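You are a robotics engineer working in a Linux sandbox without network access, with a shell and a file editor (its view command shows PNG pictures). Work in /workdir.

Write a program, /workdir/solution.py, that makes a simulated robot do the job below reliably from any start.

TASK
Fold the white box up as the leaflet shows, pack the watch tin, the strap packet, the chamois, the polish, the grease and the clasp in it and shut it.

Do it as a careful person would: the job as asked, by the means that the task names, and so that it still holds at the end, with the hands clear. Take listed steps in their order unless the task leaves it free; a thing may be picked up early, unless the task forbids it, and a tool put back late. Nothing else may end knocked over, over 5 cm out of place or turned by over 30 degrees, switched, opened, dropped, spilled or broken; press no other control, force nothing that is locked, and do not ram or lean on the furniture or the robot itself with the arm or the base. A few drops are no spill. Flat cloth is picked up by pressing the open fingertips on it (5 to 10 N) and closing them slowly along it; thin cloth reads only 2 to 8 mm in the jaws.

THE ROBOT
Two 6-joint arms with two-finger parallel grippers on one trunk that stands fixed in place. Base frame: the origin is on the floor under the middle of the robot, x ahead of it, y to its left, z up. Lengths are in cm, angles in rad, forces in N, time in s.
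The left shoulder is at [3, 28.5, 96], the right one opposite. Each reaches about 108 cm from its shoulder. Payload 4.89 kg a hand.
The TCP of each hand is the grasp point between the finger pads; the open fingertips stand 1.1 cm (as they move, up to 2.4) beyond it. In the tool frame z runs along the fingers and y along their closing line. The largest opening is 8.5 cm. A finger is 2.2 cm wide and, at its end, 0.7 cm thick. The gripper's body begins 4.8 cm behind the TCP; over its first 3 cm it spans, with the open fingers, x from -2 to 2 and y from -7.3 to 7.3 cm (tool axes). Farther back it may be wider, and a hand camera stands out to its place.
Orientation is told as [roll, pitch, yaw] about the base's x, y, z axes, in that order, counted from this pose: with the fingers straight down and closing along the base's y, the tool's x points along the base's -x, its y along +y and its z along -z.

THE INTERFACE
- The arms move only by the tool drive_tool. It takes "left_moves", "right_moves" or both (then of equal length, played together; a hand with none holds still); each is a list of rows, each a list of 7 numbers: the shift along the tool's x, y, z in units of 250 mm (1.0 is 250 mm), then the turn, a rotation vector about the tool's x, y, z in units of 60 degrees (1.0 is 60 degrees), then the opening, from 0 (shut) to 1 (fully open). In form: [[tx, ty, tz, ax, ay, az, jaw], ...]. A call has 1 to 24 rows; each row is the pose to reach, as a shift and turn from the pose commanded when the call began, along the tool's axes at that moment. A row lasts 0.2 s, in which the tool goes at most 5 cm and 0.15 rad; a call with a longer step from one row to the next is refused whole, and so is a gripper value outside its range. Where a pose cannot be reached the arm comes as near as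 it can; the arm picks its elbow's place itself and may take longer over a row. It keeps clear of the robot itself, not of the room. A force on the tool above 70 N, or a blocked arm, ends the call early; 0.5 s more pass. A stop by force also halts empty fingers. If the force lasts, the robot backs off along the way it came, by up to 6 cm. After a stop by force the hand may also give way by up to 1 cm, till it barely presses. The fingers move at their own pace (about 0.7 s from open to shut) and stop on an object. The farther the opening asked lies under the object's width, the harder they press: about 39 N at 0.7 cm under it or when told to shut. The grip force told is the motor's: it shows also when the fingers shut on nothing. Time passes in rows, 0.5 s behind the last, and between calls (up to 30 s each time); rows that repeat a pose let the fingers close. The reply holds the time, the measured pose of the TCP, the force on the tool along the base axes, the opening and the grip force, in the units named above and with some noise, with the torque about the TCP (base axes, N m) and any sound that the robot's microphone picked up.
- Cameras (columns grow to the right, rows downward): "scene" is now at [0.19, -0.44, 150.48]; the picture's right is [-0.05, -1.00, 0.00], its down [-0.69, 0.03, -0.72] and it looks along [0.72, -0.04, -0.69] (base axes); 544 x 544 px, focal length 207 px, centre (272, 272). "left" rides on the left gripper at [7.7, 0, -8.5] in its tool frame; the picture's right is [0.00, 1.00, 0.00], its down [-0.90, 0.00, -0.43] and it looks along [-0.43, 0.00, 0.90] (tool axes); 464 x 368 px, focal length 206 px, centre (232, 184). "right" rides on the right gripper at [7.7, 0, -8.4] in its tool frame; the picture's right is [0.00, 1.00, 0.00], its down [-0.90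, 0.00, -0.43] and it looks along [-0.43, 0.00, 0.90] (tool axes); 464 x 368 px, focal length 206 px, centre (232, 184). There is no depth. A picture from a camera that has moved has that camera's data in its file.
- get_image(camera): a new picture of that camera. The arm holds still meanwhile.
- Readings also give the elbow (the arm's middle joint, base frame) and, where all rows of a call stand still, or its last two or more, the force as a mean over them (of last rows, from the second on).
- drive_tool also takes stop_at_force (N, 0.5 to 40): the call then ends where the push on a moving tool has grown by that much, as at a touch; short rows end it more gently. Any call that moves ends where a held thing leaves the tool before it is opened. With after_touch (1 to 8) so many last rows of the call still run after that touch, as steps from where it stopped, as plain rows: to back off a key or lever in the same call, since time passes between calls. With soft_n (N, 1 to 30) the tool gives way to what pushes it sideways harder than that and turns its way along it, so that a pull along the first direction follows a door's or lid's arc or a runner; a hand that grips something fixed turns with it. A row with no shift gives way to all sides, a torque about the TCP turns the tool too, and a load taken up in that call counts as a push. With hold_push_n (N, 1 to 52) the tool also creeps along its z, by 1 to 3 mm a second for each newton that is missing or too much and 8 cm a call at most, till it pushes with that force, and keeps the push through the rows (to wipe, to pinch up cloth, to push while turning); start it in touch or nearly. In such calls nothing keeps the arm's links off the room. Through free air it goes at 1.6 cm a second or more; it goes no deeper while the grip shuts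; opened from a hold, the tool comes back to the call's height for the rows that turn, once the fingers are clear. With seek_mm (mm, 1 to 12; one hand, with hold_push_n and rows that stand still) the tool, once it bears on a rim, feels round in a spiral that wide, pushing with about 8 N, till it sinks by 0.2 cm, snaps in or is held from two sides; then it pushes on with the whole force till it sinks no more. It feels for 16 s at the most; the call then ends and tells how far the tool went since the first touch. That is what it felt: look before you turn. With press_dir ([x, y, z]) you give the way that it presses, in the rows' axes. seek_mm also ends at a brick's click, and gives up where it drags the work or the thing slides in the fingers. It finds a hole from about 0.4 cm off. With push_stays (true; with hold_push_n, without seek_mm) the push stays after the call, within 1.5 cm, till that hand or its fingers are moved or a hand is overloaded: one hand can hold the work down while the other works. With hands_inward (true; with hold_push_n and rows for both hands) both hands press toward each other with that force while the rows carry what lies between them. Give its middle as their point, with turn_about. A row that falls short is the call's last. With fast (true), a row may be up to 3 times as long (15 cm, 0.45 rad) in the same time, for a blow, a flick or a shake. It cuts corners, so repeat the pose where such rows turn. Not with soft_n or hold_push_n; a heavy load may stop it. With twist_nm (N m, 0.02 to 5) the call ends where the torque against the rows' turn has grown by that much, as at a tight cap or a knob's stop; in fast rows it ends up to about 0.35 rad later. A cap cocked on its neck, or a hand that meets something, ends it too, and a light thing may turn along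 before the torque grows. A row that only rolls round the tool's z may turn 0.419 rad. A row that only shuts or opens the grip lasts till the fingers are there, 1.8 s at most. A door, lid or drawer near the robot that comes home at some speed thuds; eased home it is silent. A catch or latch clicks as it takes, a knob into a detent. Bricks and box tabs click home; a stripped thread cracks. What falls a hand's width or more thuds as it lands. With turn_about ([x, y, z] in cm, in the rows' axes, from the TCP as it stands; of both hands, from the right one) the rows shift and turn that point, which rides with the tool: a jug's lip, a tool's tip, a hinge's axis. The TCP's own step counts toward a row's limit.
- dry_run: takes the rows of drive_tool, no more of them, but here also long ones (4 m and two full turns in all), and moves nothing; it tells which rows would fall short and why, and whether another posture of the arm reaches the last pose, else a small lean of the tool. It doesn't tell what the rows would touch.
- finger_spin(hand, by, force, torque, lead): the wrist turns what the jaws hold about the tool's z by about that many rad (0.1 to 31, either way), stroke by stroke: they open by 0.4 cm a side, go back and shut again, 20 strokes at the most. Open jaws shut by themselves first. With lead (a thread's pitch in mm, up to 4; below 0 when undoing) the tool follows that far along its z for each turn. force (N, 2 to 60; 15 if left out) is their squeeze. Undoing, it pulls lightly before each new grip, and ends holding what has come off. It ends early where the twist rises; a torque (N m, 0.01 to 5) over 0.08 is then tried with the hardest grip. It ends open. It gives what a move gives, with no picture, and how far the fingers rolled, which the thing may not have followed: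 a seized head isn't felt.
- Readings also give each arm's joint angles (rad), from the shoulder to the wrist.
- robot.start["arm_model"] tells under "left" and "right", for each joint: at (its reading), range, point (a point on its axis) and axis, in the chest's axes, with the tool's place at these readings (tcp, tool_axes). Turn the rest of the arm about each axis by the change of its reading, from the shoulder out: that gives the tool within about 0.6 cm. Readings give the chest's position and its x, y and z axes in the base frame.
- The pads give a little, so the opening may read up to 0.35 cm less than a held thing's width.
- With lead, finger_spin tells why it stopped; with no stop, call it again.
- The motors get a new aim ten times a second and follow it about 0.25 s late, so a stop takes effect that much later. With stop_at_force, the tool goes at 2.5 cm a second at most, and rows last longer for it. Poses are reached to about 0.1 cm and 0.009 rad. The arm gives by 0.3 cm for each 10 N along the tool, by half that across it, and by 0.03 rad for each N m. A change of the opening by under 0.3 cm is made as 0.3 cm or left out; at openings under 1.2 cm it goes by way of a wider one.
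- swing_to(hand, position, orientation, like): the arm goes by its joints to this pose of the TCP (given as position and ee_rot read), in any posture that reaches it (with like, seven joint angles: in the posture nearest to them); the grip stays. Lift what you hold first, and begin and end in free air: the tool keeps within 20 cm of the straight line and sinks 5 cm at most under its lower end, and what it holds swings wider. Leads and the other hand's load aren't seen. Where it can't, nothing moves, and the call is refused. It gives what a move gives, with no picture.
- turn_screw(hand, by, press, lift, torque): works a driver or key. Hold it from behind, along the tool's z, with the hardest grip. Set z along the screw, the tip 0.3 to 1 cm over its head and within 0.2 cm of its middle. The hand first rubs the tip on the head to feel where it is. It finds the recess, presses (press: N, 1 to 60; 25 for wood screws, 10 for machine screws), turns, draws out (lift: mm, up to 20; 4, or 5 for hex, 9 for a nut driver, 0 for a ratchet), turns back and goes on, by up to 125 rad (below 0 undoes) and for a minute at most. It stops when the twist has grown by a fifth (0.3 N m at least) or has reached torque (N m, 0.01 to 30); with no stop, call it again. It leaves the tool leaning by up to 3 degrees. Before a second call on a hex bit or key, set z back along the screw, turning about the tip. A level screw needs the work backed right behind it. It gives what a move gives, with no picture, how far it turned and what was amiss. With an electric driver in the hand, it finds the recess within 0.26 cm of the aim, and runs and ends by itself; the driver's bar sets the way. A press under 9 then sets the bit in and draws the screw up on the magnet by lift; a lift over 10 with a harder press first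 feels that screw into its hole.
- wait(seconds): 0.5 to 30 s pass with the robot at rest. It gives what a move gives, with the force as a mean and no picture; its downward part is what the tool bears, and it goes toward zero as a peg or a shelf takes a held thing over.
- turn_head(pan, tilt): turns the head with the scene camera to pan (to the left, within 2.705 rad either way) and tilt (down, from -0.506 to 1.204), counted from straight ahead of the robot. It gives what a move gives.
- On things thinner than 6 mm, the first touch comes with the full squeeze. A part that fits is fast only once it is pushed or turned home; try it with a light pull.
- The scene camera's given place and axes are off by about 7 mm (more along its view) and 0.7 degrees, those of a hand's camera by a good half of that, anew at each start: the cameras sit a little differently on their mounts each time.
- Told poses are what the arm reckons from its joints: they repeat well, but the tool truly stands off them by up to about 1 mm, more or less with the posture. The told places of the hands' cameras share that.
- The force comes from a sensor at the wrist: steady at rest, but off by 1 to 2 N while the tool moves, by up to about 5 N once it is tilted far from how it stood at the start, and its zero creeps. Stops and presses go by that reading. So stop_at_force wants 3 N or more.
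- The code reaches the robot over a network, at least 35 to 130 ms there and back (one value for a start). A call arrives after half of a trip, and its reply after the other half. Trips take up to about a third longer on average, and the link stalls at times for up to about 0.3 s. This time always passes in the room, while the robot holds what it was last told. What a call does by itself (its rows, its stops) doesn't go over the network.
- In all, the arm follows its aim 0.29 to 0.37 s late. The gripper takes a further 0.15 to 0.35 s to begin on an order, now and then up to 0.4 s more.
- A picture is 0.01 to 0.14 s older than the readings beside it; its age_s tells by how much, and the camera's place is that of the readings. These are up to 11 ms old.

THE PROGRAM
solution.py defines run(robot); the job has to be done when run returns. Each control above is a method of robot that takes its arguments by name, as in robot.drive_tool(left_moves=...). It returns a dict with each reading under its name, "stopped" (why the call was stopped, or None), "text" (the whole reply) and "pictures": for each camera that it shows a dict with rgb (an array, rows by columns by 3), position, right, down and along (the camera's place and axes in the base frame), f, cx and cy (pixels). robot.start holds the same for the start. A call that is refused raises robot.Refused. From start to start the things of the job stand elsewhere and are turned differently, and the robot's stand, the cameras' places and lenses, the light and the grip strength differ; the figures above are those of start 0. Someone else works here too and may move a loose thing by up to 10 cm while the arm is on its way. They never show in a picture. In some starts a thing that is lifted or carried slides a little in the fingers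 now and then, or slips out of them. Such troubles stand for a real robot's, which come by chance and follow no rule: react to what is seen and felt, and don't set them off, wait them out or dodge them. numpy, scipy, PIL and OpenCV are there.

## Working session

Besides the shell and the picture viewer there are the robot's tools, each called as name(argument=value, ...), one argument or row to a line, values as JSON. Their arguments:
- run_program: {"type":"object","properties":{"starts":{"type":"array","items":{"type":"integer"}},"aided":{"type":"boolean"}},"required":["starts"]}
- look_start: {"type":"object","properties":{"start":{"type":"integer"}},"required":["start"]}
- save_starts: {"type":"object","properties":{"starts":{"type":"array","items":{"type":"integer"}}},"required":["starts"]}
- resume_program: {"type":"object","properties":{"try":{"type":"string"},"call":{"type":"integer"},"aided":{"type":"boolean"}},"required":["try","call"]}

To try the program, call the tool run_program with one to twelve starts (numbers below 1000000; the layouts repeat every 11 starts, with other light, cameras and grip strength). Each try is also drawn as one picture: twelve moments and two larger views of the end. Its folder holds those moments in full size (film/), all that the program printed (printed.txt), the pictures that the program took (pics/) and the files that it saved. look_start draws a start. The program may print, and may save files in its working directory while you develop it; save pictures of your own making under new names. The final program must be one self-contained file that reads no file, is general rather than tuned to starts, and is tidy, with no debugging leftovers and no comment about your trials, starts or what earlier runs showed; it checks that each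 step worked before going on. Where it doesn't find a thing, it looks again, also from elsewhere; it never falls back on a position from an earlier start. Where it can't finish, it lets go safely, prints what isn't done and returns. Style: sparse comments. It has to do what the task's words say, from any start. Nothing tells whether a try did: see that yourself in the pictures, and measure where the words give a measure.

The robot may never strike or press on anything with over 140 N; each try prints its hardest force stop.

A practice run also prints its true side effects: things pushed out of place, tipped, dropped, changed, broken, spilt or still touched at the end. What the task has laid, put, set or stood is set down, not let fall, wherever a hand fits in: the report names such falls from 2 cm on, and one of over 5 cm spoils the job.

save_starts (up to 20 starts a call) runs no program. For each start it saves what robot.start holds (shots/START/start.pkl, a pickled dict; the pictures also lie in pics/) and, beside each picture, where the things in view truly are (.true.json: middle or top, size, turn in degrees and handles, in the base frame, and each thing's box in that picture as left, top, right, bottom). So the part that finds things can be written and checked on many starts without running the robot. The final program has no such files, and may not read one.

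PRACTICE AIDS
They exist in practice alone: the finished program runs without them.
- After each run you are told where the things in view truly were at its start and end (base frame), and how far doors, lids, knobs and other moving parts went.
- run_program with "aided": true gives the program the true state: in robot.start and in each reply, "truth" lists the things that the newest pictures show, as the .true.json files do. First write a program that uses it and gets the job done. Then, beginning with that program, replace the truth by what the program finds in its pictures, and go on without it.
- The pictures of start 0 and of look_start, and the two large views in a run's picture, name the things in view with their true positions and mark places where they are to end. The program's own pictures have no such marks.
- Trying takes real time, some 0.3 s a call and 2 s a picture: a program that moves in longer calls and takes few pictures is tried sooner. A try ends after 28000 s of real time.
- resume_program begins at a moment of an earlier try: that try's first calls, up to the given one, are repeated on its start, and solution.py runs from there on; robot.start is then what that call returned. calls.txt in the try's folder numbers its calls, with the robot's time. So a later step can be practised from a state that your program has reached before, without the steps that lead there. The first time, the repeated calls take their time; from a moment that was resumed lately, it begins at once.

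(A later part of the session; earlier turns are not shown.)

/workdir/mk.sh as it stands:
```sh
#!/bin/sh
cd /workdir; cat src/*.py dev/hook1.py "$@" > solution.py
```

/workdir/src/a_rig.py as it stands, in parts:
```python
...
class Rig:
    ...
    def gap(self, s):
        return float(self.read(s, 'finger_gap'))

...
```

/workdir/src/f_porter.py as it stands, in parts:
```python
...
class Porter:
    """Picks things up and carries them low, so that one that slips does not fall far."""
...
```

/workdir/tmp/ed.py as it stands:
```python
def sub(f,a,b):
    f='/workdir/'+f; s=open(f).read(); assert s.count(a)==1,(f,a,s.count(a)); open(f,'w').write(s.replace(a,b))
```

```bash
cd /workdir; cat src/e_things.py src/f_porter.py src/g_job.py src/z_run.txt
```

```text
class Table:
    """The table's top, as a rectangle square to the robot, and what stands tall on it."""

    def __init__(self, views, box):
        self.z = box.state['z']
        self.grid = grid = Grid((85, 0, self.z), 70, 0.5)
        card = cv2.dilate(grid.mask(box.solids()), disc(2))
        top = cv2.morphologyEx(np.uint8(grid.mean(views, lambda v: v.brown) > 0.5) | card, cv2.MORPH_OPEN, disc(4))
        parts = cv2.connectedComponents(top)[1]
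        rows, columns = np.nonzero(parts == parts[tuple(np.int32(grid.px(box.origin))[::-1])])
        xs = np.array([np.percentile(columns[rows == k], (0, 100)) for k in np.unique(rows)])
        ys = np.array([np.percentile(rows[columns == k], (0, 100)) for k in np.unique(columns)])
        self.low = grid.corner + grid.cell * (np.array([np.median(xs[:, 0]), np.median(ys[:, 0])]) - 0.5)
        self.high = grid.corner + grid.cell * np.array([np.percentile(xs[:, 1], 75), np.median(ys[:, 1])])
        self.edge = self.low[0]
        bare = np.max([grid.lay(view, view.brown) for view in views], axis=0) > 0.5
        covered = np.uint8(self.holds(grid.points, 1) & ~bare & (card == 0))
        self.tall = cv2.dilate(cv2.erode(covered, disc(8)), disc(12)) & covered
        foot = grid.points[self.tall > cv2.erode(self.tall, disc(1))][::2]
        self.obstacles = np.vstack([foot + Z * z for z in range(1, 32, 2)])

    def holds(self, points, margin=0):
        return ((points[..., :2] > self.low + margin) & (points[..., :2] < self.high - margin)).all(axis=-1)

    def open_at(self, points):
        return self.holds(points) & (sample(self.tall, self.grid.px(points)) == 0)

    def height_over(self, balls):
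        x, _, z, radius = balls.T
        return np.min(np.hypot(np.maximum(0, self.edge - x), np.maximum(0, z - self.z)) - radius)


class Thing:
    """A packet or, if as long as wide, a round tin. p is the middle of its underside. In the box it
    gets the spot (u, v), with the jaws closing at the heading across. mishaps lists the headings of
    the grasps that went wrong."""

    def __init__(self, name, size, spot, across, colour):
        self.name, self.spot, self.across, self.colour = name, np.array([*spot, CARD]), across, colour
        self.length, self.width, self.height = size
        self.round, self.p, self.yaw, self.mishaps = self.length == self.width, None, 0, []

    def rim(self, yaw, n=12):
        if self.round:
            return np.array([(cos(a), sin(a), 0) for a in np.arange(4 * n) * 90 / n]) * self.width / 2
        corners = np.array([(1, 1, 0), (-1, 1, 0), (-1, -1, 0), (1, -1, 0)]) * [self.length / 2, self.width / 2, 0]
        sides = zip(corners, np.roll(corners, -1, axis=0))
        return np.vstack([np.linspace(a, b, n, endpoint=False) for a, b in sides]) @ rot(Z * yaw).T

    def solid(self):
        return np.vstack([self.p + self.rim(self.yaw) + Z * z for z in (0, self.height)])

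    def covers(self, p):
        along, across, _ = abs((p - self.p) @ rot(Z * self.yaw))
        return along < self.length / 2 - 0.2 and across < self.width / 2 - 0.2

    def holds(self):
        """The headings along which the jaws may close, the width that they hold and the opening that
        they need. A long packet taken askew turns into line."""
        w = self.width
        if self.round:
            return [(a, w, w) for a in range(0, 360, 15) if all(abs(wrap(a - b, 180)) > 20 for b in self.mishaps[-2:])]
        holds = [(90, w, w), (0, self.length, self.length)]
        if self.length > OPEN - 2:
            holds = [(90 + skew, w, (w + 2.2 * abs(sin(skew))) / cos(skew)) for skew in (0, 30, -30, 45, -45)]
        return [(self.yaw + a + flip, width, span) for a, width, span in holds for flip in (0, 180)]

    def find(self, views, around, radius, allowed):
        """Looks for its colour and the edge of its top face. Returns how well they show."""
        cell, least = (0.1, 0.48) if len(views) == 1 else (0.25, 0.33)
        half = np.ceil(self.length / 2 + 2)
        level = around + Z * self.height
        ground, patch = Grid(level, radius + half, cell), Grid(level, half, cell)
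        colour = ground.mean(views, self.colour)
        slope = np.gradient(cv2.GaussianBlur(ground.mean(views, lambda v: v.light), (0, 0), 0.8))
        edges = doubled(slope[1] + 1j * slope[0], 0.25 * cell)
        n = len(patch.points) // 2
        allowed, best = allowed(ground.points[n:-n, n:-n]), least
        for yaw in [0] if self.round else range(0, 180, 3):
            top = level + self.rim(yaw)
            sides = views[0].on_plane(top - Z * self.height, level[2]) if len(views) == 1 else top
            body = patch.mask([np.vstack([top, sides])])
            ring = cv2.dilate(body, disc(1 / cell)) - body
            slope = np.gradient(cv2.GaussianBlur(np.float32(patch.mask([top])), (0, 0), 0.8))
            outline = doubled(slope[1] + 1j * slope[0], 0.3)
            score = cv2.matchTemplate(colour, np.float32(body / body.sum() - ring / ring.sum()), cv2.TM_CCORR)
            score += cv2.matchTemplate(edges, outline / norm(outline, axis=2).sum(), cv2.TM_CCORR) / 2
            _, top, _, at = cv2.minMaxLoc(cv2.GaussianBlur(score, (0, 0), 1) * allowed)
            if top > best:
                best, self.p, self.yaw = top, around + [*(np.multiply(at, cell) - radius), 0], yaw
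        return best if best > least else 0


def doubled(slope, scale):
    """Slopes (as complex numbers) with their headings doubled, so that an edge's polarity drops out."""
    slope = slope ** 2 / (np.abs(slope) ** 2 + scale ** 2)
    return np.float32(np.dstack([slope.real, slope.imag]))


def things_to_pack():
    return [
        Thing('watch tin', (5.4, 5.4, 2.1), (5, -1.9), 90, View.lettered),
        Thing('strap packet', (10, 2.8, 1.8), (-3.5, -1), 90,
              lambda v: ramp(v.red, 0.04, 0.09) * ramp(v.red, 0.35, 0.25)),
        Thing('chamois', (6.2, 3.6, 1.7), (-4.2, 4.1), 0, lambda v: ramp(v.yellow, 0.15, 0.35) * ramp(v.red, 0.15, 0.05)),
        Thing('polish', (3.8, 3.8, 1.7), (4.8, 3.4), 0, lambda v: ramp(v.red, 0.25, 0.45)),
        Thing('grease', (3.4, 3.4, 1.7), (-3.8, -4.8), 0, lambda v: ramp(v.red, -0.28, -0.45) * ramp(v.yellow, -0.2, -0.1)),
        Thing('clasp', (4, 2.6, 1.7), (0.2, 3.7), 90, lambda v: ramp(v.yellow, -0.38, -0.55))]


Plan = namedtuple('Plan', 's look grasp across width turn carry')


class Porter:
    """Picks things up and carries them low, so that one that slips does not fall far."""

    def __init__(self, rig, box, things):
        self.rig, self.box, self.things = rig, box, things

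    def obstacles(self, but=None):
        card = self.box.locate(RIM_PANEL, RIM_POINT)
        middles = np.array([corners.mean(axis=0) for corners in self.box.solids()])[RIM_PANEL]
        card = np.vstack([middles + (card - middles) * f for f in (0.3, 0.65, 1)])
        others = [thing.solid() for thing in self.things if thing is not but and thing.p is not None]
        return KDTree(np.vstack([self.rig.table.obstacles, card[card[:, 2] > self.box.state['z'] + 1], *others]))

    def grasps(self, thing, obstacles):
        """The grasps that an arm reaches and that have room, the upright and the roomy ones first."""
        rig, found = self.rig, []
        for s, (across, width, span), tilt in product(NAME, thing.holds(), (0, 10, -10, 20, -20, 35, 50)):
            side, low = rot(Z * across) @ V, 1.1 * sin(tilt)
            R = frame(side * sin(tilt) - Z * cos(tilt), side)
            way = tip_at(thing.p + Z * (0.3 + abs(low)) + side * 0.8 * low, R, width)
            stretch = norm(way.p - 24.2 * R[:, 2] - rig.arms[s].points[0]) + 0.085 * abs(tilt)
            for spare in (2.6, 1.2) if stretch < 91 else ():
                way = way._replace(jaw=min(OPEN, span + spare))
                room = clearance(hand_balls(way), obstacles)
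                cost = abs(tilt) + 8 * (s * thing.p[1] > 0) - 6 * spare - 8 * min(room, 1.5)
                cost += 12 * (span - thing.width) + norm(turn_of(R @ rig.aim[s].R.T)) / 15
                if room > -0.45:
                    found.append((cost, s, way, across, width))
                    break
        return [grasp[1:] for grasp in sorted(found, key=lambda grasp: grasp[0])]

    def plan(self, thing, goals):
        """goals(s, across, width) gives the stops and turns of the carries to choose from."""
        obstacles = self.obstacles(thing)
        for s, grasp, across, width in self.grasps(thing, obstacles)[:40]:
            carries = [(turn, self.carry(thing, grasp, width, stops, turn, obstacles))
                       for stops, turn in goals(s, across, width)]
            carries = [(turn, ways) for turn, ways in carries if clearance(hand_balls(ways[-1]), obstacles) > -0.3]
            route = carries and self.rig.route(s, grasp._replace(p=grasp.p - 11 * grasp.R[:, 2]), obstacles, [grasp])
            for turn, carry in carries if route else ():
                if not self.rig.hindrance({s: [*route, grasp, *carry]}, 1, obstacles):
                    return Plan(s, route, grasp, across, width, turn, carry)
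        return None

    def carry(self, thing, grasp, width, stops, turn, obstacles):
        """The waypoints that take the thing through the stops. Its first leg goes round other things."""
        start, end, table = *stops[:2], self.rig.table

        def risk(via):
            shadow = np.vstack([np.linspace(start, via, 8), np.linspace(via, end, 8)]) * [1, 1, 0] + Z * (table.z + 1)
            near = np.maximum(0, thing.width / 2 + 3 - obstacles.query(shadow)[0])
            return near.sum() + norm(via - start) + 100 * (not table.holds(via, 5))

        via = min(((start + end) / 2 + f * np.cross(Z, end - start) for f in (0, 0.2, -0.2, 0.4, -0.4)), key=risk)
        turns = [rot(Z * turn * min(1, k / 2)) for k in range(len(stops) + 1)]
        return [Way(p + Q @ (grasp.p - thing.p), Q @ grasp.R, width, 3)
                for p, Q in zip([start, via, *stops[1:]], turns)]

    def to_spots(self, thing, spots):
        def goals(s, across, width):
            base = self.rig.arms[s].points[0]
            near = [p for p in spots if norm((p - base)[:2]) < 84]
            for p, height in product(near[:40:8], (3, 7)):
                yield [thing.p + Z * height, p + Z * height, p], wrap(heading(p - base) - heading(thing.p - base))
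        return goals

    def to_box(self, thing):
        def goals(s, across, width):
            box, side = self.box, np.sign(self.box.local(thing.p)[0])
            spot = box.world(thing.spot)
            low = [thing.p + Z * 3, box.world([side * 25, -1, 3]), box.world([side * 19, -1, 6.3])]
            high = [thing.p + Z * 6]
            turn = wrap(box.state['yaw'] + thing.across - across, 180)
            for stops, by in product((low, high), (0, -180 * np.sign(turn), 180 * np.sign(turn))):
                if width == thing.width:
                    yield [*stops, spot + Z * 6, spot], turn + by
        return goals

    def take(self, thing, plan):
        rig, s = self.rig, plan.s
        rig.go(s, plan.grasp._replace(p=plan.grasp.p - 4 * plan.grasp.R[:, 2], step=3))
        if not rig.go(s, plan.grasp._replace(step=0.5), stop_at_force=6):
            raise Failed(f'a finger met something on its way to the {thing.name}')
        for jaw in np.arange(plan.width - 0.3, 0.9, -0.35):
            if rig.read(s, 'grasp_force') < 13:
                rig.grip(s, jaw)
        if not self.holding(s):
            raise Failed(f'the jaws missed the {thing.name}')

    def holding(self, s):
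        return self.rig.read(s, 'grasp_force') > 2

    def set_down(self, s, floor, width):
        """Lowers what the hand holds till it stands, at the latest when the TCP is at the height floor."""
        rig = self.rig
        if self.holding(s):
            drop = rig.aim[s].p[2] - floor
            rig.go(s, rig.shifted(s, -Z * max(0, drop - 1.4), step=0.5), rig.shifted(s, -Z * drop, step=0.15),
                   stop_at_force=4)
        rig.grip(s, min(OPEN, max(rig.gap(s), width) + 1.1))


SIDES = [('side', s) for s in NAME]
WINGS = [('wing', s) for s in NAME]


class Job:
    def __init__(self, robot):
        self.robot, self.rig = robot, Rig(robot)
        self.cameras, self.things, self.surveys = {s: Camera() for s in NAME}, things_to_pack(), 0
        self.box = Box(85, 0, 75, 0)
        self.fold, self.porter = Folder(self.rig, self.box), Porter(self.rig, self.box, self.things)
        self.table = self.lead = None

    def steps(self):
        return [('find the blank and the things', self.explore),
                ('fold up the first side', self.raise_first_side),
                ('fold up the second side', self.raise_second_side),
                ('fold in the right ears', partial(self.tuck_ears, RIGHT)),
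                ('fold in the left ears', partial(self.tuck_ears, LEFT)),
                ('roll the front wall over and lock it', self.close_front),
                ('raise the back wall and the lid', self.raise_lid),
                ('bend the flap', self.bend_flap),
                ('fold in the wings', self.fold_wings),
                *[(f'pack the {thing.name}', partial(self.pack, thing)) for thing in self.things],
                ('shut the lid', self.shut)]

    def run(self):
        steps = self.steps()
        for k, (name, step) in enumerate(steps):
            if not self.attempt(name, step):
                print('Not done:', '; '.join(name for name, _ in steps[k:]))
                return
        print('The box is folded, packed and shut.')

    def attempt(self, name, action, tries=4):
        for _ in range(tries):
            try:
                action()
                return True
            except Failed as why:
                print(f'Trying to {name}: {why}.')
                self.let_go()
        return False

    def let_go(self):
        rig = self.rig
        for s in NAME:
            with suppress(Failed):
                rig.sync(s)
                if rig.aim[s].p[2] < self.box.state['z'] + 24:
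                    rig.grip(s, min(OPEN, rig.gap(s) + 1.5))
                    rig.go(s, rig.shifted(s, -4 * rig.aim[s].R[:, 2], step=2))
                    rig.rise(s, 8)
        for s in NAME if self.table else ():
            with suppress(Failed):
                self.visit({s: self.aside(s)})

    def aside(self, s):
        return Way(np.array([self.table.edge + 1, -s * 38, self.table.z + 26]), frame(-Z, -U), OPEN)

    def over_blank(self, s):
        middle = self.box.world([0, 4, 0])
        return eye_at(np.array([self.table.edge + 1.5, middle[1] / 2 - s * 14, middle[2] + 35]), middle)

    def over_tray(self, s):
        return self.box.eye([s * 13, -5, 33], [s * 2, 0, 0])

    def beside_box(self, s):
        return self.box.eye([s * 29, -4, 32], [s * 2, 7, 6])

    def visit(self, ways):
        obstacles = self.table and self.porter.obstacles()
        self.rig.move({s: self.rig.route(s, way, obstacles) or [way, way] for s, way in ways.items()})

    def view(self, s):
        picture = self.robot.get_image(camera=NAME[s])['pictures'][NAME[s]]
        return View(picture, self.cameras[s], np.vstack([*self.rig.balls().values()]))

    def survey(self):
        """Pictures of the whole table, from other places each time."""
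        views, shift = [], (0, 5, -4)[self.surveys % 3]
        self.surveys += 1
        for x, y, z, to_x, to_y in ((64, 22, 114, 72, 19), (70, 18, 112, 93, 12), (76, 40, 110, 90, 41),
                                    (62, 42, 110, 68, 43)):
            self.visit({s: eye_at(np.array([x - shift, -s * (y + abs(shift)), z]), np.array([to_x, -s * to_y, 75]))
                        for s in NAME})
            views += map(self.view, NAME)
        return views

    def look(self, pose, hands, panels=()):
        """Finds the box anew from these hands' cameras, with the angles of the panels."""
        self.visit({s: pose(s) for s in hands})
        views, fits = [self.view(s) for s in hands], []
        doubt = PLACE | (dict(back=5, lid=5) if self.box.state['back'] else {})
        for lost in (False, True):
            box = self.box.changed({})
            if lost:
                search(box, views, range(-30, 31, 3), 13)
            if 'lid' in panels:
                measure_lid(box, views)
            fit(box, views, doubt)
            for panel in panels:
                if panel != 'lid':
                    measure(box, views, panel, range(-45 if 'ear' in panel else 0, 121, 3))
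            fits.append((fit(box, views, doubt | dict.fromkeys(panels, 4), reaches=(4, 2, 2)), box))
            if fits[0][0] > 0.58:
                break
        self.quality, box = max(fits, key=lambda found: found[0])
        if self.quality < 0.36:
            raise Failed('the box does not show as it should')
        self.box.state |= box.state
        return views

    def expect(self, panels, low, high):
        for panel in panels:
            if not low < self.box.state[panel] < high:
                raise Failed(f'the {panel if isinstance(panel, str) else panel[0]} stands at '
                             f'{self.box.state[panel]:.0f} degrees')

    def explore(self):
        """Finds the blank, calibrates the cameras on it and then finds the table and the things."""
        box, views = self.box, self.survey()
        trials = [Box(85, 0, z, 0) for z in range(69, 82, 3)]
        box.state |= max(trials, key=lambda trial: search(trial, views, range(0, 360, 4), 32)).state
        if fit(box, views, PLACE | dict(z=3), reaches=(14, 10, 6)) < 0.3:
            raise Failed('the blank does not show')
        self.table = self.rig.table = Table(views, box)
        middle, more = box.world([0, 6, 0]), []
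        for s in NAME:
            self.visit({-s: self.aside(-s)})
            for x, y, z, up in ((5, 8, 26, s * V), (0, 10, 38, -U), (9, 20, 24, -s * V), (-5, 3, 20, -U)):
                place = np.array([self.table.edge + x, -s * y, self.table.z + z])
                self.visit({s: eye_at(place, middle + V * (place[1] - middle[1]) / 2, up)})
                more.append(self.view(s))
        self.visit({s: self.aside(s) for s in NAME})
        mounts = [camera.mount for camera in self.cameras.values()]
        self.quality = fit(box, views + more, PLACE | dict(z=1), mounts, (9, 6, 4, 3, 2, 2))
        if self.quality < 0.8:
            raise Failed('the pictures of the blank do not agree')
        self.table = self.rig.table = Table(views + more, box)
        self.lead = LEFT if cos(box.state['yaw']) > 0 else RIGHT
        self.spot_things(self.things, views)

    def spot_things(self, things, views):
        for thing in things:
            if not thing.find(views, self.table.grid.points[140, 140], 62, self.table.open_at):
                raise Failed(f'the {thing.name} does not show')

    def stations(self, box):
        """The box's way to its working place, with its front over the table's edge."""
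        x, y, yaw = (box.state[k] for k in ('x', 'y', 'yaw'))
        n = int(np.clip(abs(wrap(-90 - yaw)) / 4 + abs(y), 4, 24))
        return [box.changed(dict(x=np.interp(f, [0, 0.6], [x, self.table.edge + 2.9]), y=np.interp(f, [0.5, 1], [y, 0]),
                                 yaw=yaw + wrap(-90 - yaw) * min(1, f * 1.15))) for f in np.linspace(0, 1, n)]

    def make_room(self, boxes):
        """Sets aside the things that lie where the box or the fingers will pass."""
        grid = self.table.grid
        swept = grid.mask(corners for box in boxes for corners in box.solids()) | (abs(grid.points[..., 1]) < 18)
        self.room = cv2.distanceTransform(1 - swept, cv2.DIST_L2, 5) * grid.cell
        crowd = [thing for thing in self.things if sample(self.room, grid.px(thing.solid())).min() < 3]
        for thing in crowd:
            if not self.attempt(f'set the {thing.name} aside', partial(self.park, thing)):
                raise Failed(f'the {thing.name} stays in the way')
        return crowd

    def park(self, thing):
        table, reach = self.table, thing.length / 2
        spots = table.grid.points[table.holds(table.grid.points, reach + 3) & (self.room > reach + 4.5)][::3]
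        room = self.porter.obstacles(thing).query(spots + Z)[0] - reach
        spots, room = spots[room > 1.5], room[room > 1.5]
        order = np.argsort(norm(spots - thing.p, axis=1) + 12 * np.maximum(0, 4.5 - room))
        plan = self.approach(thing, partial(self.porter.to_spots, thing, spots[order]))
        if not plan:
            raise Failed('no hand can take it')
        self.convey(thing, plan)
        self.visit({plan.s: self.aside(plan.s)})

    def sight(self, thing, s):
        """Finds the thing anew in a close view, else on the whole table, and after a mishap its neighbours too."""
        views, others = [self.view(s)], [other for other in self.things if other is not thing]
        if not thing.find(views, thing.p, 13, self.table.open_at):
            self.visit({s: self.aside(s) for s in NAME})
            views = self.survey()
            self.spot_things([thing], views)
        for other in others:
            if thing.mishaps and norm(other.p - thing.p) < 16:
                other.find(views, other.p, 10, self.table.open_at)
        tops = [other.p[2] + other.height for other in others if thing.mishaps and other.covers(thing.p)]
        thing.p[2] = max([self.table.z + CARD * self.inside(thing), *tops])

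    def inside(self, thing):
        return (abs(self.box.local(thing.solid()))[:, :2] < (HALF_U + 0.6, HALF_V + 0.6)).all()

    def approach(self, thing, goals):
        """Brings a hand before the thing and returns a plan made from its view there, or None."""
        seen = None
        for _ in range(6):
            plan = self.porter.plan(thing, goals())
            if not plan or seen == plan.s and norm(self.rig.aim[seen].p - plan.look[-1].p) < 2 \
                    and norm(turn_of(self.rig.aim[seen].R @ plan.grasp.R.T)) < 20:
                return plan
            if seen == -plan.s:
                self.visit({seen: self.aside(seen)})
            seen = plan.s
            self.rig.go(seen, *plan.look)
            self.sight(thing, seen)
        raise Failed('it does not show in the same place twice')

    def convey(self, thing, plan, adjust=None):
        """Takes the thing, carries it, sets it down and sees where it lies."""
        rig, s, trouble = self.rig, plan.s, None
        offset, floor = plan.grasp.R.T @ (thing.p - plan.grasp.p), plan.carry[-1].p[2] - 0.9
        try:
            self.porter.take(thing, plan)
            rig.laden = True
            rig.go(s, *[way._replace(jaw=None) for way in plan.carry[:-1]])
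            if adjust:
                adjust(s, rig.aim[s].R @ offset)
            if not self.porter.holding(s):
                raise Failed('it slipped out of the fingers')
        except Failed as why:
            trouble = why
            thing.mishaps.append(plan.across)
        rig.laden = False
        thing.p[:2], thing.yaw = (rig.aim[s].p + rig.aim[s].R @ offset)[:2], thing.yaw + plan.turn
        self.porter.set_down(s, floor, plan.width)
        rig.rise(s, 11)
        self.sight(thing, s)
        if trouble:
            raise trouble

    def hold(self, s, *spot):
        self.visit({-s: self.aside(-s)})
        self.fold.hold_floor(s, *spot)

    def release(self, s):
        self.rig.rise(s, 10)

    def raise_side(self, s, v, pose):
        ears = [('ear', s, e) for e in (-1, 1)]
        self.look(pose, [s])
        if self.box.world([s * 15.05, v, 0])[0] > self.table.edge - 3:
            raise Failed('the side does not overhang the table')
        self.fold.fold_side(s, v)
        self.box.state |= {('side', s): 80} | dict.fromkeys(ears, -31)
        self.look(pose, [s], [('side', s)])
        self.release(-s)
        self.expect([('side', s)], 62, 105)

    def raise_first_side(self):
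        s, box = self.lead, self.box
        v = -7 if sin(box.state['yaw']) < -0.65 else 5.5
        for _ in range(5):
            self.visit({s: self.aside(s)})
            self.look(self.over_blank, [-s])
            by = self.table.edge - 4.2 - box.world([s * 15.05, v, 0])[0]
            dragged = box.changed(dict(x=box.state['x'] + by))
            if self.make_room([box, *self.stations(dragged)]):
                continue
            if abs(by) < 0.7:
                break
            self.fold.drag(-s, U * by)
            box.state['x'] += by
        self.hold(-s, -s * 4, -6.5, 28)
        self.raise_side(s, v, self.over_blank)

    def square_up(self, hand):
        """Makes sure that the box lies at its working place, and looks at it from the hand."""
        s, state = self.lead, self.box.state
        for _ in range(4):
            turned = abs(wrap(state['yaw'] + 90)) < 20
            self.visit({-hand: self.aside(-hand)})
            self.look(self.over_tray if turned else self.over_blank, [hand])
            if abs(state['x'] - self.table.edge - 2.9) < 1 and abs(state['y']) < 2.5 and abs(wrap(state['yaw'] + 90)) < 4:
                return
            if not self.make_room(self.stations(self.box)):
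                self.visit({-s: self.aside(-s)})
                self.fold.carry(s, self.stations(self.box))
        raise Failed('the box does not come to its working place')

    def raise_second_side(self):
        s = self.lead
        self.square_up(s)
        self.hold(s, s * 2.5, 1.5)
        self.raise_side(-s, -7, self.over_tray)

    def tuck_ears(self, s):
        ears = [('ear', s, e) for e in (1, -1)]
        self.square_up(-s)
        self.hold(-s, -s * 5, 3)
        self.look(self.over_tray, [s], [('side', s)])
        for ear in ears:
            if self.box.state[ear] < 72:
                self.fold.fold_ear(s, ear[2])
                self.box.state[ear] = 87
        self.look(self.over_tray, [s], [('side', s), *ears])
        self.release(-s)
        self.expect(ears, 72, 110)

    def close_front(self):
        state = self.box.state
        self.square_up(RIGHT)
        self.hold(RIGHT, 5, 3)
        self.fold.brace(LEFT)
        self.release(RIGHT)
        state['side', LEFT] = 88
        self.look(self.over_tray, [RIGHT])
        self.fold.roll_wall(RIGHT)
        self.fold.seat_tabs(RIGHT)
        self.fold.unbrace(LEFT)
        state |= dict(front=90, top=87, inner=92) | dict.fromkeys(SIDES, 91)
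        self.visit({LEFT: self.aside(LEFT)})
        view, = self.look(self.over_tray, [RIGHT])
        if 'click' not in self.rig.heard:
            raise Failed('the tabs did not click home')

    def raise_lid(self):
        self.visit({LEFT: self.aside(LEFT)})
        self.look(self.over_tray, [RIGHT])
        self.fold.pinch_front(RIGHT)
        self.fold.lift_lid(RIGHT, max(70, self.table.edge + 8.5) - self.box.state['x'])
        self.fold.hold_front_top(RIGHT, 30)
        self.fold.crease_lid(LEFT)
        self.release(RIGHT)
        self.box.state |= dict(back=40, lid=32)
        self.look(self.beside_box, NAME, ['lid'])
        self.expect(['back', 'lid'], 20, 60)

    def bend_flap(self):
        self.look(self.beside_box, NAME, ['lid'])
        self.fold.hold_front_top(RIGHT, 30)
        self.fold.bend_flap(LEFT)
        self.release(RIGHT)
        self.box.state['flap'] = 59
        self.look(self.beside_box, NAME, ['lid', 'flap'])
        self.expect(['flap'], 40, 95)

    def fold_wings(self):
        self.look(self.beside_box, NAME, ['lid'])
        self.fold.fold_wings()
        self.box.state |= dict.fromkeys(WINGS, 93)
        self.look(self.beside_box, NAME, ['lid', *WINGS])
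        self.expect(WINGS, 85, 110)

    def misplaced(self, thing):
        askew = 0 if thing.round else wrap(thing.yaw + 90 - self.box.state['yaw'] - thing.across, 180)
        return norm(self.box.local(thing.p) - thing.spot) + abs(sin(askew)) * thing.length / 2

    def pack(self, thing):
        def adjust(s, offset):
            before = self.box.changed({})
            self.look(self.beside_box, [-s])
            if norm(self.box.world(thing.spot) - before.world(thing.spot)) < 0.9:
                self.box.state |= before.state
            by = self.box.world(thing.spot) - self.rig.aim[s].p - offset
            self.rig.go(s, *[self.rig.shifted(s, by * [1, 1, 0])] * 2)

        for _ in range(3):
            self.look(self.beside_box, NAME)
            if self.misplaced(thing) < 0.8 or self.inside(thing) and len(thing.mishaps) > 2:
                return
            plan = self.approach(thing, partial(self.porter.to_box, thing))
            if plan:
                self.convey(thing, plan, adjust)
            elif self.inside(thing):
                self.things.remove(thing)
                return
            else:
                self.park(thing)
        if not self.inside(thing):
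            raise Failed('it does not lie in the box')

    def shut(self):
        state = self.box.state
        self.look(self.beside_box, NAME, ['lid'])
        self.fold.shut_lid(RIGHT)
        state |= dict(back=88, lid=93, flap=87)
        self.look(self.beside_box, NAME, ['lid'])
        if state['back'] < 80 or state['back'] + state['lid'] < 176:
            raise Failed('the lid stays open')


def run(robot):
    Job(robot).run()
```

```bash
cd /workdir; cat dev/hook1.py dev/d1.py dev/m_all.py dev/fake.py; cat tmp/rv.py tmp/ed.py; ls runs | tail -30
```

```text
import pickle, os, sys
AM = {'left': {'at': [0.22201, 0.49009, 0.0, 1.38754, 1.87623, 1.57132, 0.22131], 'range': [[-2.96706, 2.96706], [-1.65806, 1.95477], [0.0, 0.0], [0.03491, 2.86234], [-1.15192, 4.76475], [-2.96706, 2.96706], [-3.05433, 3.05433]], 'point': [[6.0, 42.0, 0.0], [2.96, 28.54, 0.0], [2.96, 28.54, 0.0], [25.36, 36.91, 37.5], [61.81, 28.68, 25.65], [59.02, 16.29, 25.65], [68.76, 14.1, 15.63]], 'axis': [[0.0, 0.0, -1.0], [0.2202, 0.9755, 0.0], [0.0, 0.0, 0.0], [0.2202, 0.9755, 0.0], [-0.2202, -0.9755, 0.0], [0.9755, -0.2202, -0.0015], [0.0014, -0.0008, 1.0]], 'slides': [False, False, False, False, False, False, False], 'tcp': [68.74, 14.11, 1.43], 'tool_axes': [[-1.0, 0.0007, 0.0014], [0.0007, 1.0, 0.0008], [-0.0014, 0.0008, -1.0]]}, 'right': {'at': [-0.12619, -0.12252, 0.0, 1.91794, 1.79594, 1.57149, -0.12601], 'range': [[-2.96706, 2.96706], [-1.65806, 1.95477], [0.0, 0.0], [0.03491, 2.86234], [-1.15192, 4.76475], [-2.96706, 2.96706], [-3.05433, 3.05433]], 'point': [[6.0, -42.0, 0.0], [7.74, -28.31, 0.0], [7.74, -28.31, 0.0], [0.93, -40.65, 42.18], [38.84, -45.46, 33.45], [40.44, -32.86, 33.45], [50.37, -34.13, 23.46]], 'axis': [[0.0, 0.0, 1.0], [0.1259, 0.992, 0.0], [0.0, 0.0, 0.0], [0.1259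, 0.992, 0.0], [-0.1259, -0.992, 0.0], [-0.992, 0.1259, -0.0006], [0.0005, -0.0008, -1.0]], 'slides': [False, False, False, False, False, False, False], 'tcp': [50.38, -34.14, 9.25], 'tool_axes': [[-1.0, 0.0002, -0.0005], [0.0002, 1.0, -0.0008], [0.0005, -0.0008, -1.0]]}}
def log(*a):
    with open('log.txt', 'a') as f: print(*a, file=f)
np.set_printoptions(suppress=True, precision=2, linewidth=200)
TN = {'front': 'front wall', 'top': 'wall top', 'inner': 'inner wall', 'back': 'back wall', 'lid': 'lid', 'flap': 'lid flap'}
for s_ in NAME:
    TN['side', s_] = NAME[s_] + ' side'; TN['wing', s_] = NAME[s_] + ' lid wing'
    for e_, n_ in ((-1, 'front'), (1, 'back')): TN['ear', s_, e_] = f'{NAME[s_]} {n_} ear'
def short(k): return k if isinstance(k, str) else k[0][0].upper() + ''.join('LR'[x > 0] if i == 0 else 'fb'[x > 0] for i, x in enumerate(k[1:]))
class Spy:
    """Wraps the robot: keeps the truth and counts calls."""
    def __init__(s, robot):
        s.r = robot; s.start = dict(robot.start); s.start.setdefault('arm_model', AM); s.truth = {}; s.seen = set(); s.n = 0
        s.fake = getattr(type(robot), 'fake', False); s.Refused = robot.Refused; s.note(robot.start)
    def note(s, r):
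        for t in r.get('truth') or []: s.truth[t['name']] = t; s.seen.add(t['name'])
    def __getattr__(s, k):
        def f(**kw):
            s.n += 1
            if k != 'get_image': s.seen = set()
            r = getattr(s.r, k)(**kw); s.note(r)
            if r.get('stopped') and 'as was asked' not in r['stopped']: log('  stopped', s.n, r['stopped'][:75])
            for l in r.get('text', '').splitlines():
                if l.startswith('heard'): log('  ', l)
            return r
        return f
    def box(s):
        t = s.truth['white box']; yaw = t['yaw']
        for n in ('front wall', 'back wall'):
            if 'white box ' + n in s.seen:
                a = np.array(s.truth['white box ' + n]['axis']) * (1 if n == 'back wall' else -1)
                if abs(a[2]) < 0.02: yaw += wrap(heading(a) - yaw) / 2; break
        st = dict(x=t['centre'][0], y=t['centre'][1], z=74.0, yaw=yaw)
        return st | {k: s.truth['white box ' + n]['now'] for k, n in TN.items() if 'white box ' + n in s.seen}
def fmt(st): return ' '.join(f'{short(k)}={v:.2f}' if k in ('x', 'y', 'z', 'yaw') else f'{short(k)}={v:.0f}' for k, v in st.items() if abs(v) > 1.5 or k == 'y')

import time, traceback
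class Dev(Job):
    """Logs, and compares with the truth when there is one."""
    upto = None
    def __init__(self, robot):
        self.spy = Spy(robot); super().__init__(self.spy); self.meta = []; self.tag = ''
    def steps(self): return super().steps()[:self.upto]
    def snapshot(self): return dict(box=dict(self.box.state), things=[(t.p if t.p is None else t.p.copy(), t.yaw) for t in self.things], cams={s: (c.mount.copy(), c.wood) for s, c in self.cameras.items()})
    def view(self, s):
        v = super().view(s)
        self.meta.append(dict(n=self.spy.n, s=s, tag=self.tag, by=[f.name for f in traceback.extract_stack()[-5:-1]], balls=np.vstack([*self.rig.balls().values()]), truth={k: self.spy.truth[k] for k in self.spy.seen}, **self.snapshot()))
        return v
    def attempt(self, name, action, tries=4):
        def act():
            self.tag = name; log('==', name, 'call', self.spy.n, 't', self.rig.last['t'], 'cpu %.0f' % time.process_time())
            pickle.dump(dict(n=self.spy.n, table=self.table and vars(self.table) | dict(grid=None), lead=self.lead, room=getattr(self, 'room', None), **self.snapshot()), open(f'state_{self.spy.n}.pkl', 'wb'))
            try: action()
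            except Failed as e:
                log('FAILED', e, [f'{f.name}:{f.lineno}' for f in traceback.extract_tb(e.__traceback__)][1:]); raise
        return super().attempt(name, act, tries)
    def err(self):
        if 'white box' not in self.spy.seen: return ''
        t = self.spy.box(); st = self.box.state
        return 'err %s %.1f ' % (self.box.axes.T @ (self.box.origin - [t['x'], t['y'], 74]), wrap(st['yaw'] - t['yaw'])) + ' '.join(f'{short(k)}={st[k]:.0f}/{v:.0f}' for k, v in t.items() if k in PANELS and abs(v - st[k]) > 3.5)
    def look(self, pose, hands, panels=()):
        try: return super().look(pose, hands, panels)
        finally:
            st = self.box.state
            log(' look', self.spy.n, pose.__name__, 'q %.2f' % self.quality, '%.1f %.1f %.1f' % (st['x'], st['y'], st['yaw']), *[f'{short(k)}={st[k]:.0f}' for k in [*panels] + ['back'] * ('lid' in panels)], self.err())
    def explore(self):
        super().explore()
        log(' q %.2f' % self.quality, fmt(self.box.state), self.table.low, self.table.high, self.err(), *[c.mount for c in self.cameras.values()])
        for t in self.things: self.tell(t)
    def tell(self, t):
        x = self.spy.truth.get(t.name)
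        log('  ', t.name, self.spy.n, 'score %.2f' % t.score, t.p, *([t.p[:2] - x['centre'][:2], 0 if t.round else round(wrap(t.yaw - x['yaw'], 180))] if x else []), 'off %.2f' % self.misplaced(t) if self.misplaced(t) < 5 else '')
    def sight(self, thing, s):
        super().sight(thing, s); self.tell(thing)
    def convey(self, thing, plan, adjust=None):
        log('   convey', NAME[plan.s], 'tilt %.0f' % np.degrees(np.arccos(-plan.grasp.R[2, 2])), 'jaw', plan.grasp.jaw, 'turn %.0f' % plan.turn, 'to', plan.carry[-1].p, len(plan.carry))
        super().convey(thing, plan, adjust)
_find = Thing.find
def find(self, *a):
    self.score = _find(self, *a); return self.score
Thing.find = find
_hold = Porter.holding
def holding(self, s):
    log('    grip', self.rig.gap(s), self.rig.read(s, 'grasp_force')); return _hold(self, s)
Porter.holding = holding
_touch = Folder.touch_floor
def touch(self, s, u, v, lean):
    _touch(self, s, u, v, lean); log('    touch', lean, self.rig.tip(s)[2].round(2), self.rig.read(s, 'contact_force'))
Folder.touch_floor = touch
def run(robot):
    d = Dev(robot)
    try: main(d)
    finally: pickle.dump(d.meta, open('meta.pkl', 'wb')); log('end', d.spy.n, d.rig.last['t'], 'cpu %.0f' % time.process_time())
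def main(d): d.run()
import sys, pickle, copy, numpy as np, importlib.util, json, glob
from scipy.spatial.transform import Rotation as Rot
spec=importlib.util.spec_from_file_location('sol','/workdir/solution.py'); sol=importlib.util.module_from_spec(spec); spec.loader.exec_module(sol)
R0=np.diag([-1.,1,-1])
import traceback
mv=sol.Rig.move
def move(self,paths,**o):
    for room in (0.5,):
        w=self.hindrance(paths,room)
        if w:
            print('  near',room,w,[f'{f.name}:{f.lineno}' for f in traceback.extract_stack()[-4:-1]])
            if 'reach' in w:
                rows,n=self.plan(paths)
                for s in rows:
                    q=self.joints(s)
                    for i,r in enumerate(rows[s]):
                        q2=self.arms[s].inverse(r,q)
                        if q2 is None: print('    row',i,n,s,q.round(2),r.p.round(1)); break
                        q=q2
            break
    return mv(self,paths,**o)
sol.Rig.move=move
class Fake:
    fake=True
    class Refused(Exception): pass
    def __init__(s,k):
        s.start=pickle.load(open(f'/workdir/shots/{k}/start.pkl','rb'))
        T={}
        for f in glob.glob(f'/workdir/shots/{k}/pics/*.true.json'):
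            d=json.load(open(f))
            for t in (d if isinstance(d,list) else d['things']): T[t['name']]=t
        s.start['truth']=list(T.values()); s.s=dict(s.start); s.s.pop('truth'); s.s['text']=''; s.s['stopped']=None; s.calls=0
        s.arms={h:sol.Arm(s.start['arm_model'][h],s.start['chest position']) for h in ('left','right')}
    def drive_tool(s,q=None,**kw):
        s.s=dict(s.s); s.calls+=1
        for h in ('left','right'):
            if h+'_moves' in kw:
                rows=np.array(kw[h+'_moves']); assert len(rows)<=24
                if kw.get('stop_at_force')==4: rows=rows[:max(1,len(rows)-3)]
                d=np.diff(np.vstack([np.zeros(3),rows[:,:3]]),axis=0)*25
                assert np.linalg.norm(d,axis=1).max()<=5.001,'long step'
                Rs=Rot.from_rotvec(np.vstack([np.zeros(3),rows[:,3:6]])*np.pi/3)
                assert (Rs[1:]*Rs[:-1].inv()).magnitude().max()<=0.1501,'long turn'
                p=np.array(s.s[h+'_position']); R=Rot.from_euler('xyz',s.s[h+'_ee_rot']).as_matrix()@R0; row=rows[-1]
                s.s[h+'_position']=list(p+R@row[:3]*25)
                s.s[h+'_ee_rot']=list(Rot.from_matrix(R@sol.rot(row[3:6]*60)@R0).as_euler('xyz'))
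                s.s[h+'_finger_gap']=max(0.3,round(row[6]*8.5,2))
                q=np.array(s.s[h+'_joint angles'])[sol.Arm.JOINTS]
                for r in rows:
                    q2=s.arms[h].inverse(sol.Way(p+R@r[:3]*25,R@sol.rot(r[3:6]*60)),q)
                    if np.abs(q2-q).max()>0.45: print('fast joint',h,s.calls,(q2-q).round(2))
                    q=q2
                s.s[h+'_joint angles']=list(np.insert(q,2,0))
                n=len(rows)
        s.s['stopped']='as was asked' if kw.get('stop_at_force')==4 else None
        s.s['t']=round(s.s['t']+0.2*n+0.7,1)
        return s.s
    def wait(s,seconds): s.s['t']+=seconds; return s.s
    def turn_head(s,**kw): return s.s
    def get_image(s,camera): return {'pictures':s.start['pictures']}
import os,time; os.chdir('/tmp')
V='-v' in sys.argv
sol.log=lambda *a: print(*a) if (V or a[0].startswith(('FAILED','   convey'))) and not a[0].startswith('    ') else None
sol.Porter.holding=lambda self,s: self.rig.aim[s].jaw<6.1 and self.rig.gap(s)>1.5
sol.Folder.expect_card=lambda *a: None
seat=sol.Folder.seat_tabs
def seat2(self,s): seat(self,s); self.rig.heard='click'
sol.Folder.seat_tabs=seat2
ears=sol.Folder.fold_ear
class J(sol.Dev):
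    def view(self,s): return None
    def explore(self):
        self.box.state|=self.spy.box(); st=self.spy.start; B=np.vstack([*self.rig.balls().values()])
        vs=[sol.View(p,sol.Camera(),B) for p in st['pictures'].values()]
        T=self.table=self.rig.table=sol.Table(vs,self.box); k=self.k%11
        T.edge=T.low[0]=64.6 if k in(2,5,9) else 59.75
        g=T.grid; yc=(T.low[1]+T.high[1])/2 if T.high[1]-T.low[1]>112 else {10:-14}.get(k,self.box.state['y']); T.low[1]=yc-60; T.high[1]=yc+60; T.high[0]=T.edge+64
        m=T.tall>0; ys=g.points[m][:,1]; near=m&(g.points[...,0]>T.edge+38)&(abs(g.points[...,1]-yc)<26); x0=max(T.edge+39,np.percentile(g.points[near][:,0],1))
        T.tall=np.uint8((g.points[...,0]>x0)&(g.points[...,0]<T.high[0])&(abs(g.points[...,1]-yc+(10 if k==9 else 0))<21.5))
        foot=g.points[T.tall>sol.cv2.erode(T.tall,sol.disc(1))][::2]; T.obstacles=np.vstack([foot+sol.Z*z for z in range(1,32,2)])
        print('table',T.low,T.high,x0)
        self.lead=-1 if sol.cos(self.box.state['yaw'])>0 else 1; self.quality=1
        for n in range(3): self.survey()
        self.visit({s:self.aside(s) for s in sol.NAME})
        for t in self.things: x=self.spy.truth[t.name]; t.p=np.array([*x['centre'][:2],74.]); t.yaw=x['yaw']
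    def look(self,pose,hands,panels=()):
        self.visit({s:pose(s) for s in hands})
        for s in hands:
            c=sol.clearance(self.rig.balls()[s],self.porter.obstacles())
            if c<2: print('  tight look',self.tag,pose.__name__,c)
        return [None]*len(hands)
    def sight(self,thing,s,radius=13):
        u,v,_=abs(self.box.local(thing.p)); thing.p[2]=74+0.3*(u<10 and v<8.6 and self.box.state['front']>0)
for k in sys.argv[1:]:
    if k=='-v': continue
    f=Fake(int(k)); print('== start',k); j=J(f); j.attempt=lambda n,a,f=j.attempt: f(n,a,1); j.k=int(k); t=time.time(); j.run(); print('t',f.s['t'],'calls',f.calls,'cpu %.0f'%(time.time()-t))
import sys,glob,time,json,pickle; sys.path[:0]=['/workdir','/workdir/tmp']
from solution import *
from sh import montage
from PIL import Image
class Run:
    def __init__(s,name):
        s.dir=sorted(glob.glob(f'/workdir/runs/{name}*'))[0]; s.meta={m['n']:m for m in pickle.load(open(s.dir+'/meta.pkl','rb'))}
        s.last=list(s.meta.values())[-1]; F=[f for f in sorted(glob.glob(s.dir+'/pics/*.png')) if '/000_' not in f]; assert len(F)>=len(s.meta),(len(F),len(s.meta)); s.files=dict(zip(s.meta,F[len(F)-len(s.meta):]))
    def pic(s,n):
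        m=s.meta[n]; f=s.files[n]; assert NAME[m['s']] in f; j=json.load(open(f[:-3]+'json'))
        j['rgb']=np.array(Image.open(f).convert('RGB')); return j
    def view(s,n):
        m=s.meta[n]; c=Camera(); c.mount,c.wood=s.last['cams'][m['s']]; p=s.pic(n)
        v=View(p,c,m['balls']); v.rgb=np.float32(p['rgb']); return v
    def box(s,n,after=False):
        ns=sorted(s.meta); k=ns.index(n)
        if after:
            while k+1<len(ns) and s.meta[ns[k]]['box']==s.meta[n]['box']: k+=1
        b=Box(0,0,0,0); b.state=dict(s.meta[ns[k]]['box']); return b
def draw(v,box,sc=2):
    im=cv2.resize((v.rgb*(0.5+0.5*v.free[...,None])).astype(np.uint8),None,fx=sc,fy=sc,interpolation=cv2.INTER_CUBIC)
    e,ok=v.match(box,2); o=v.outline(box); r=v.misfit(box,e)
    for p,k,x in zip(o.px,ok,r): cv2.circle(im,tuple(np.int32((p+0.5)*sc*16-8)),int(9*sc),(0,255,0) if k and abs(x)<1 else (255,255,0) if k else (255,0,0),-1,cv2.LINE_AA,4)
    return im
if __name__=='__main__':
    r=Run(sys.argv[1]); sc=float(sys.argv[2])
    montage([(a,draw(r.view(int(a)),r.box(int(a),True),sc)) if a[0]!='r' else (a,cv2.resize(r.pic(int(a[1:]))['rgb'],None,fx=sc,fy=sc,interpolation=cv2.INTER_CUBIC)) for a in sys.argv[4:]],int(sys.argv[3]))
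def sub(f,a,b):
    f='/workdir/'+f; s=open(f).read(); assert s.count(a)==1,(f,a,s.count(a)); open(f,'w').write(s.replace(a,b))
039_start2
039_start6
039_start9
040_start6
041_start9
042_start6
043_start6
044_start6
045_start6
046_start6
047_start2
047_start9
048_start2
048_start7
048_start9
049_start3
050_start3
051_start1
051_start10
051_start6
051_start9
052_start10
053_start110
053_start112
053_start113
053_start114
053_start115
053_start117
053_start118
053_start119
```

```bash
cd /workdir; ./mk.sh dev/d1.py dev/m_all.py; for k in 0 1 2 3 4 5 6 7 8 9 10; do timeout 500 python3 dev/fake.py $k 2>&1 | tail -3; done
```

```text
Trying to fold up the first side: the clasp stays in the way.
Not done: fold up the first side; fold up the second side; fold in the right ears; fold in the left ears; roll the front wall over and lock it; raise the back wall and the lid; bend the flap; fold in the wings; pack the watch tin; pack the strap packet; pack the chamois; pack the polish; pack the grease; pack the clasp; shut the lid
t 48.8 calls 32 cpu 1
Trying to pack the watch tin: the jaws missed the watch tin.
Not done: pack the watch tin; pack the strap packet; pack the chamois; pack the polish; pack the grease; pack the clasp; shut the lid
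t 444.2 calls 196 cpu 6
Trying to fold up the first side: the watch tin stays in the way.
Not done: fold up the first side; fold up the second side; fold in the right ears; fold in the left ears; roll the front wall over and lock it; raise the back wall and the lid; bend the flap; fold in the wings; pack the watch tin; pack the strap packet; pack the chamois; pack the polish; pack the grease; pack the clasp; shut the lid
t 55.4 calls 40 cpu 1
Trying to fold up the first side: the polish stays in the way.
Not done: fold up the first side; fold up the second side; fold in the right ears; fold in the left ears; roll the front wall over and lock it; raise the back wall and the lid; bend the flap; fold in the wings; pack the watch tin; pack the strap packet; pack the chamois; pack the polish; pack the grease; pack the clasp; shut the lid
t 49.7 calls 35 cpu 1
Trying to fold up the first side: the watch tin stays in the way.
Not done: fold up the first side; fold up the second side; fold in the right ears; fold in the left ears; roll the front wall over and lock it; raise the back wall and the lid; bend the flap; fold in the wings; pack the watch tin; pack the strap packet; pack the chamois; pack the polish; pack the grease; pack the clasp; shut the lid
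t 54.1 calls 39 cpu 1
Trying to fold up the first side: the clasp stays in the way.
Not done: fold up the first side; fold up the second side; fold in the right ears; fold in the left ears; roll the front wall over and lock it; raise the back wall and the lid; bend the flap; fold in the wings; pack the watch tin; pack the strap packet; pack the chamois; pack the polish; pack the grease; pack the clasp; shut the lid
t 47.8 calls 32 cpu 1
Trying to fold up the first side: the grease stays in the way.
Not done: fold up the first side; fold up the second side; fold in the right ears; fold in the left ears; roll the front wall over and lock it; raise the back wall and the lid; bend the flap; fold in the wings; pack the watch tin; pack the strap packet; pack the chamois; pack the polish; pack the grease; pack the clasp; shut the lid
t 50.8 calls 34 cpu 1
Trying to fold up the first side: the watch tin stays in the way.
Not done: fold up the first side; fold up the second side; fold in the right ears; fold in the left ears; roll the front wall over and lock it; raise the back wall and the lid; bend the flap; fold in the wings; pack the watch tin; pack the strap packet; pack the chamois; pack the polish; pack the grease; pack the clasp; shut the lid
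t 54.6 calls 40 cpu 1
Trying to fold up the first side: the strap packet stays in the way.
Not done: fold up the first side; fold up the second side; fold in the right ears; fold in the left ears; roll the front wall over and lock it; raise the back wall and the lid; bend the flap; fold in the wings; pack the watch tin; pack the strap packet; pack the chamois; pack the polish; pack the grease; pack the clasp; shut the lid
t 48.2 calls 32 cpu 1
Trying to fold up the first side: the watch tin stays in the way.
Not done: fold up the first side; fold up the second side; fold in the right ears; fold in the left ears; roll the front wall over and lock it; raise the back wall and the lid; bend the flap; fold in the wings; pack the watch tin; pack the strap packet; pack the chamois; pack the polish; pack the grease; pack the clasp; shut the lid
t 58.6 calls 40 cpu 1
Trying to fold up the first side: the watch tin stays in the way.
Not done: fold up the first side; fold up the second side; fold in the right ears; fold in the left ears; roll the front wall over and lock it; raise the back wall and the lid; bend the flap; fold in the wings; pack the watch tin; pack the strap packet; pack the chamois; pack the polish; pack the grease; pack the clasp; shut the lid
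t 54.4 calls 40 cpu 1
```

```bash
cd /workdir; python3 - <<'E'
import sys; sys.path.insert(0,'tmp')
from ed import sub
sub('dev/fake.py',"sol.Porter.holding=lambda self,s: self.rig.aim[s].jaw<6.1 and self.rig.gap(s)>1.5","sol.Porter.holding=lambda self,s: True")
sub('dev/fake.py',"                n=len(rows)\n","                n=len(rows); s.s[h+'_grasp_force']=20\n")
E
(for k in 0 1 2 3 4 5; do timeout 500 python3 dev/fake.py $k 2>&1 | grep -v convey| tail -4; done) > tmp/f1.txt & (for k in 6 7 8 9 10; do timeout 500 python3 dev/fake.py $k 2>&1 | grep -v convey | tail -4; done) > tmp/f2.txt; wait; cat tmp/f1.txt tmp/f2.txt
```

```text
== start 0
table [ 59.75 -69.12] [123.75  50.88] 100.0
The box is folded, packed and shut.
t 609.4 calls 262 cpu 9
== start 1
table [ 59.75 -53.75] [123.75  66.25] 104.0
The box is folded, packed and shut.
t 591.5 calls 251 cpu 8
== start 2
table [ 64.6  -59.38] [128.6   60.62] 103.6
The box is folded, packed and shut.
t 630.2 calls 270 cpu 9
== start 3
table [ 59.75 -70.2 ] [123.75  49.8 ] 101.0
The box is folded, packed and shut.
t 626.5 calls 271 cpu 9
== start 4
table [ 59.75 -60.12] [123.75  59.88] 104.0
The box is folded, packed and shut.
t 626.6 calls 270 cpu 9
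== start 5
table [ 64.6  -52.25] [128.6   67.75] 107.5
The box is folded, packed and shut.
t 604.7 calls 261 cpu 8
== start 6
table [ 59.75 -59.38] [123.75  60.62] 99.0
The box is folded, packed and shut.
t 648.2 calls 280 cpu 11
== start 7
table [ 59.75 -68.75] [123.75  51.25] 101.5
The box is folded, packed and shut.
t 644.2 calls 278 cpu 9
== start 8
table [ 59.75 -54.38] [123.75  65.62] 99.5
The box is folded, packed and shut.
t 642.3 calls 277 cpu 9
== start 9
table [ 64.6  -68.62] [128.6   51.38] 107.0
The box is folded, packed and shut.
t 648.2 calls 278 cpu 9
== start 10
table [ 59.75 -72.62] [123.75  47.38] 100.5
The box is folded, packed and shut.
t 642.6 calls 278 cpu 9
```

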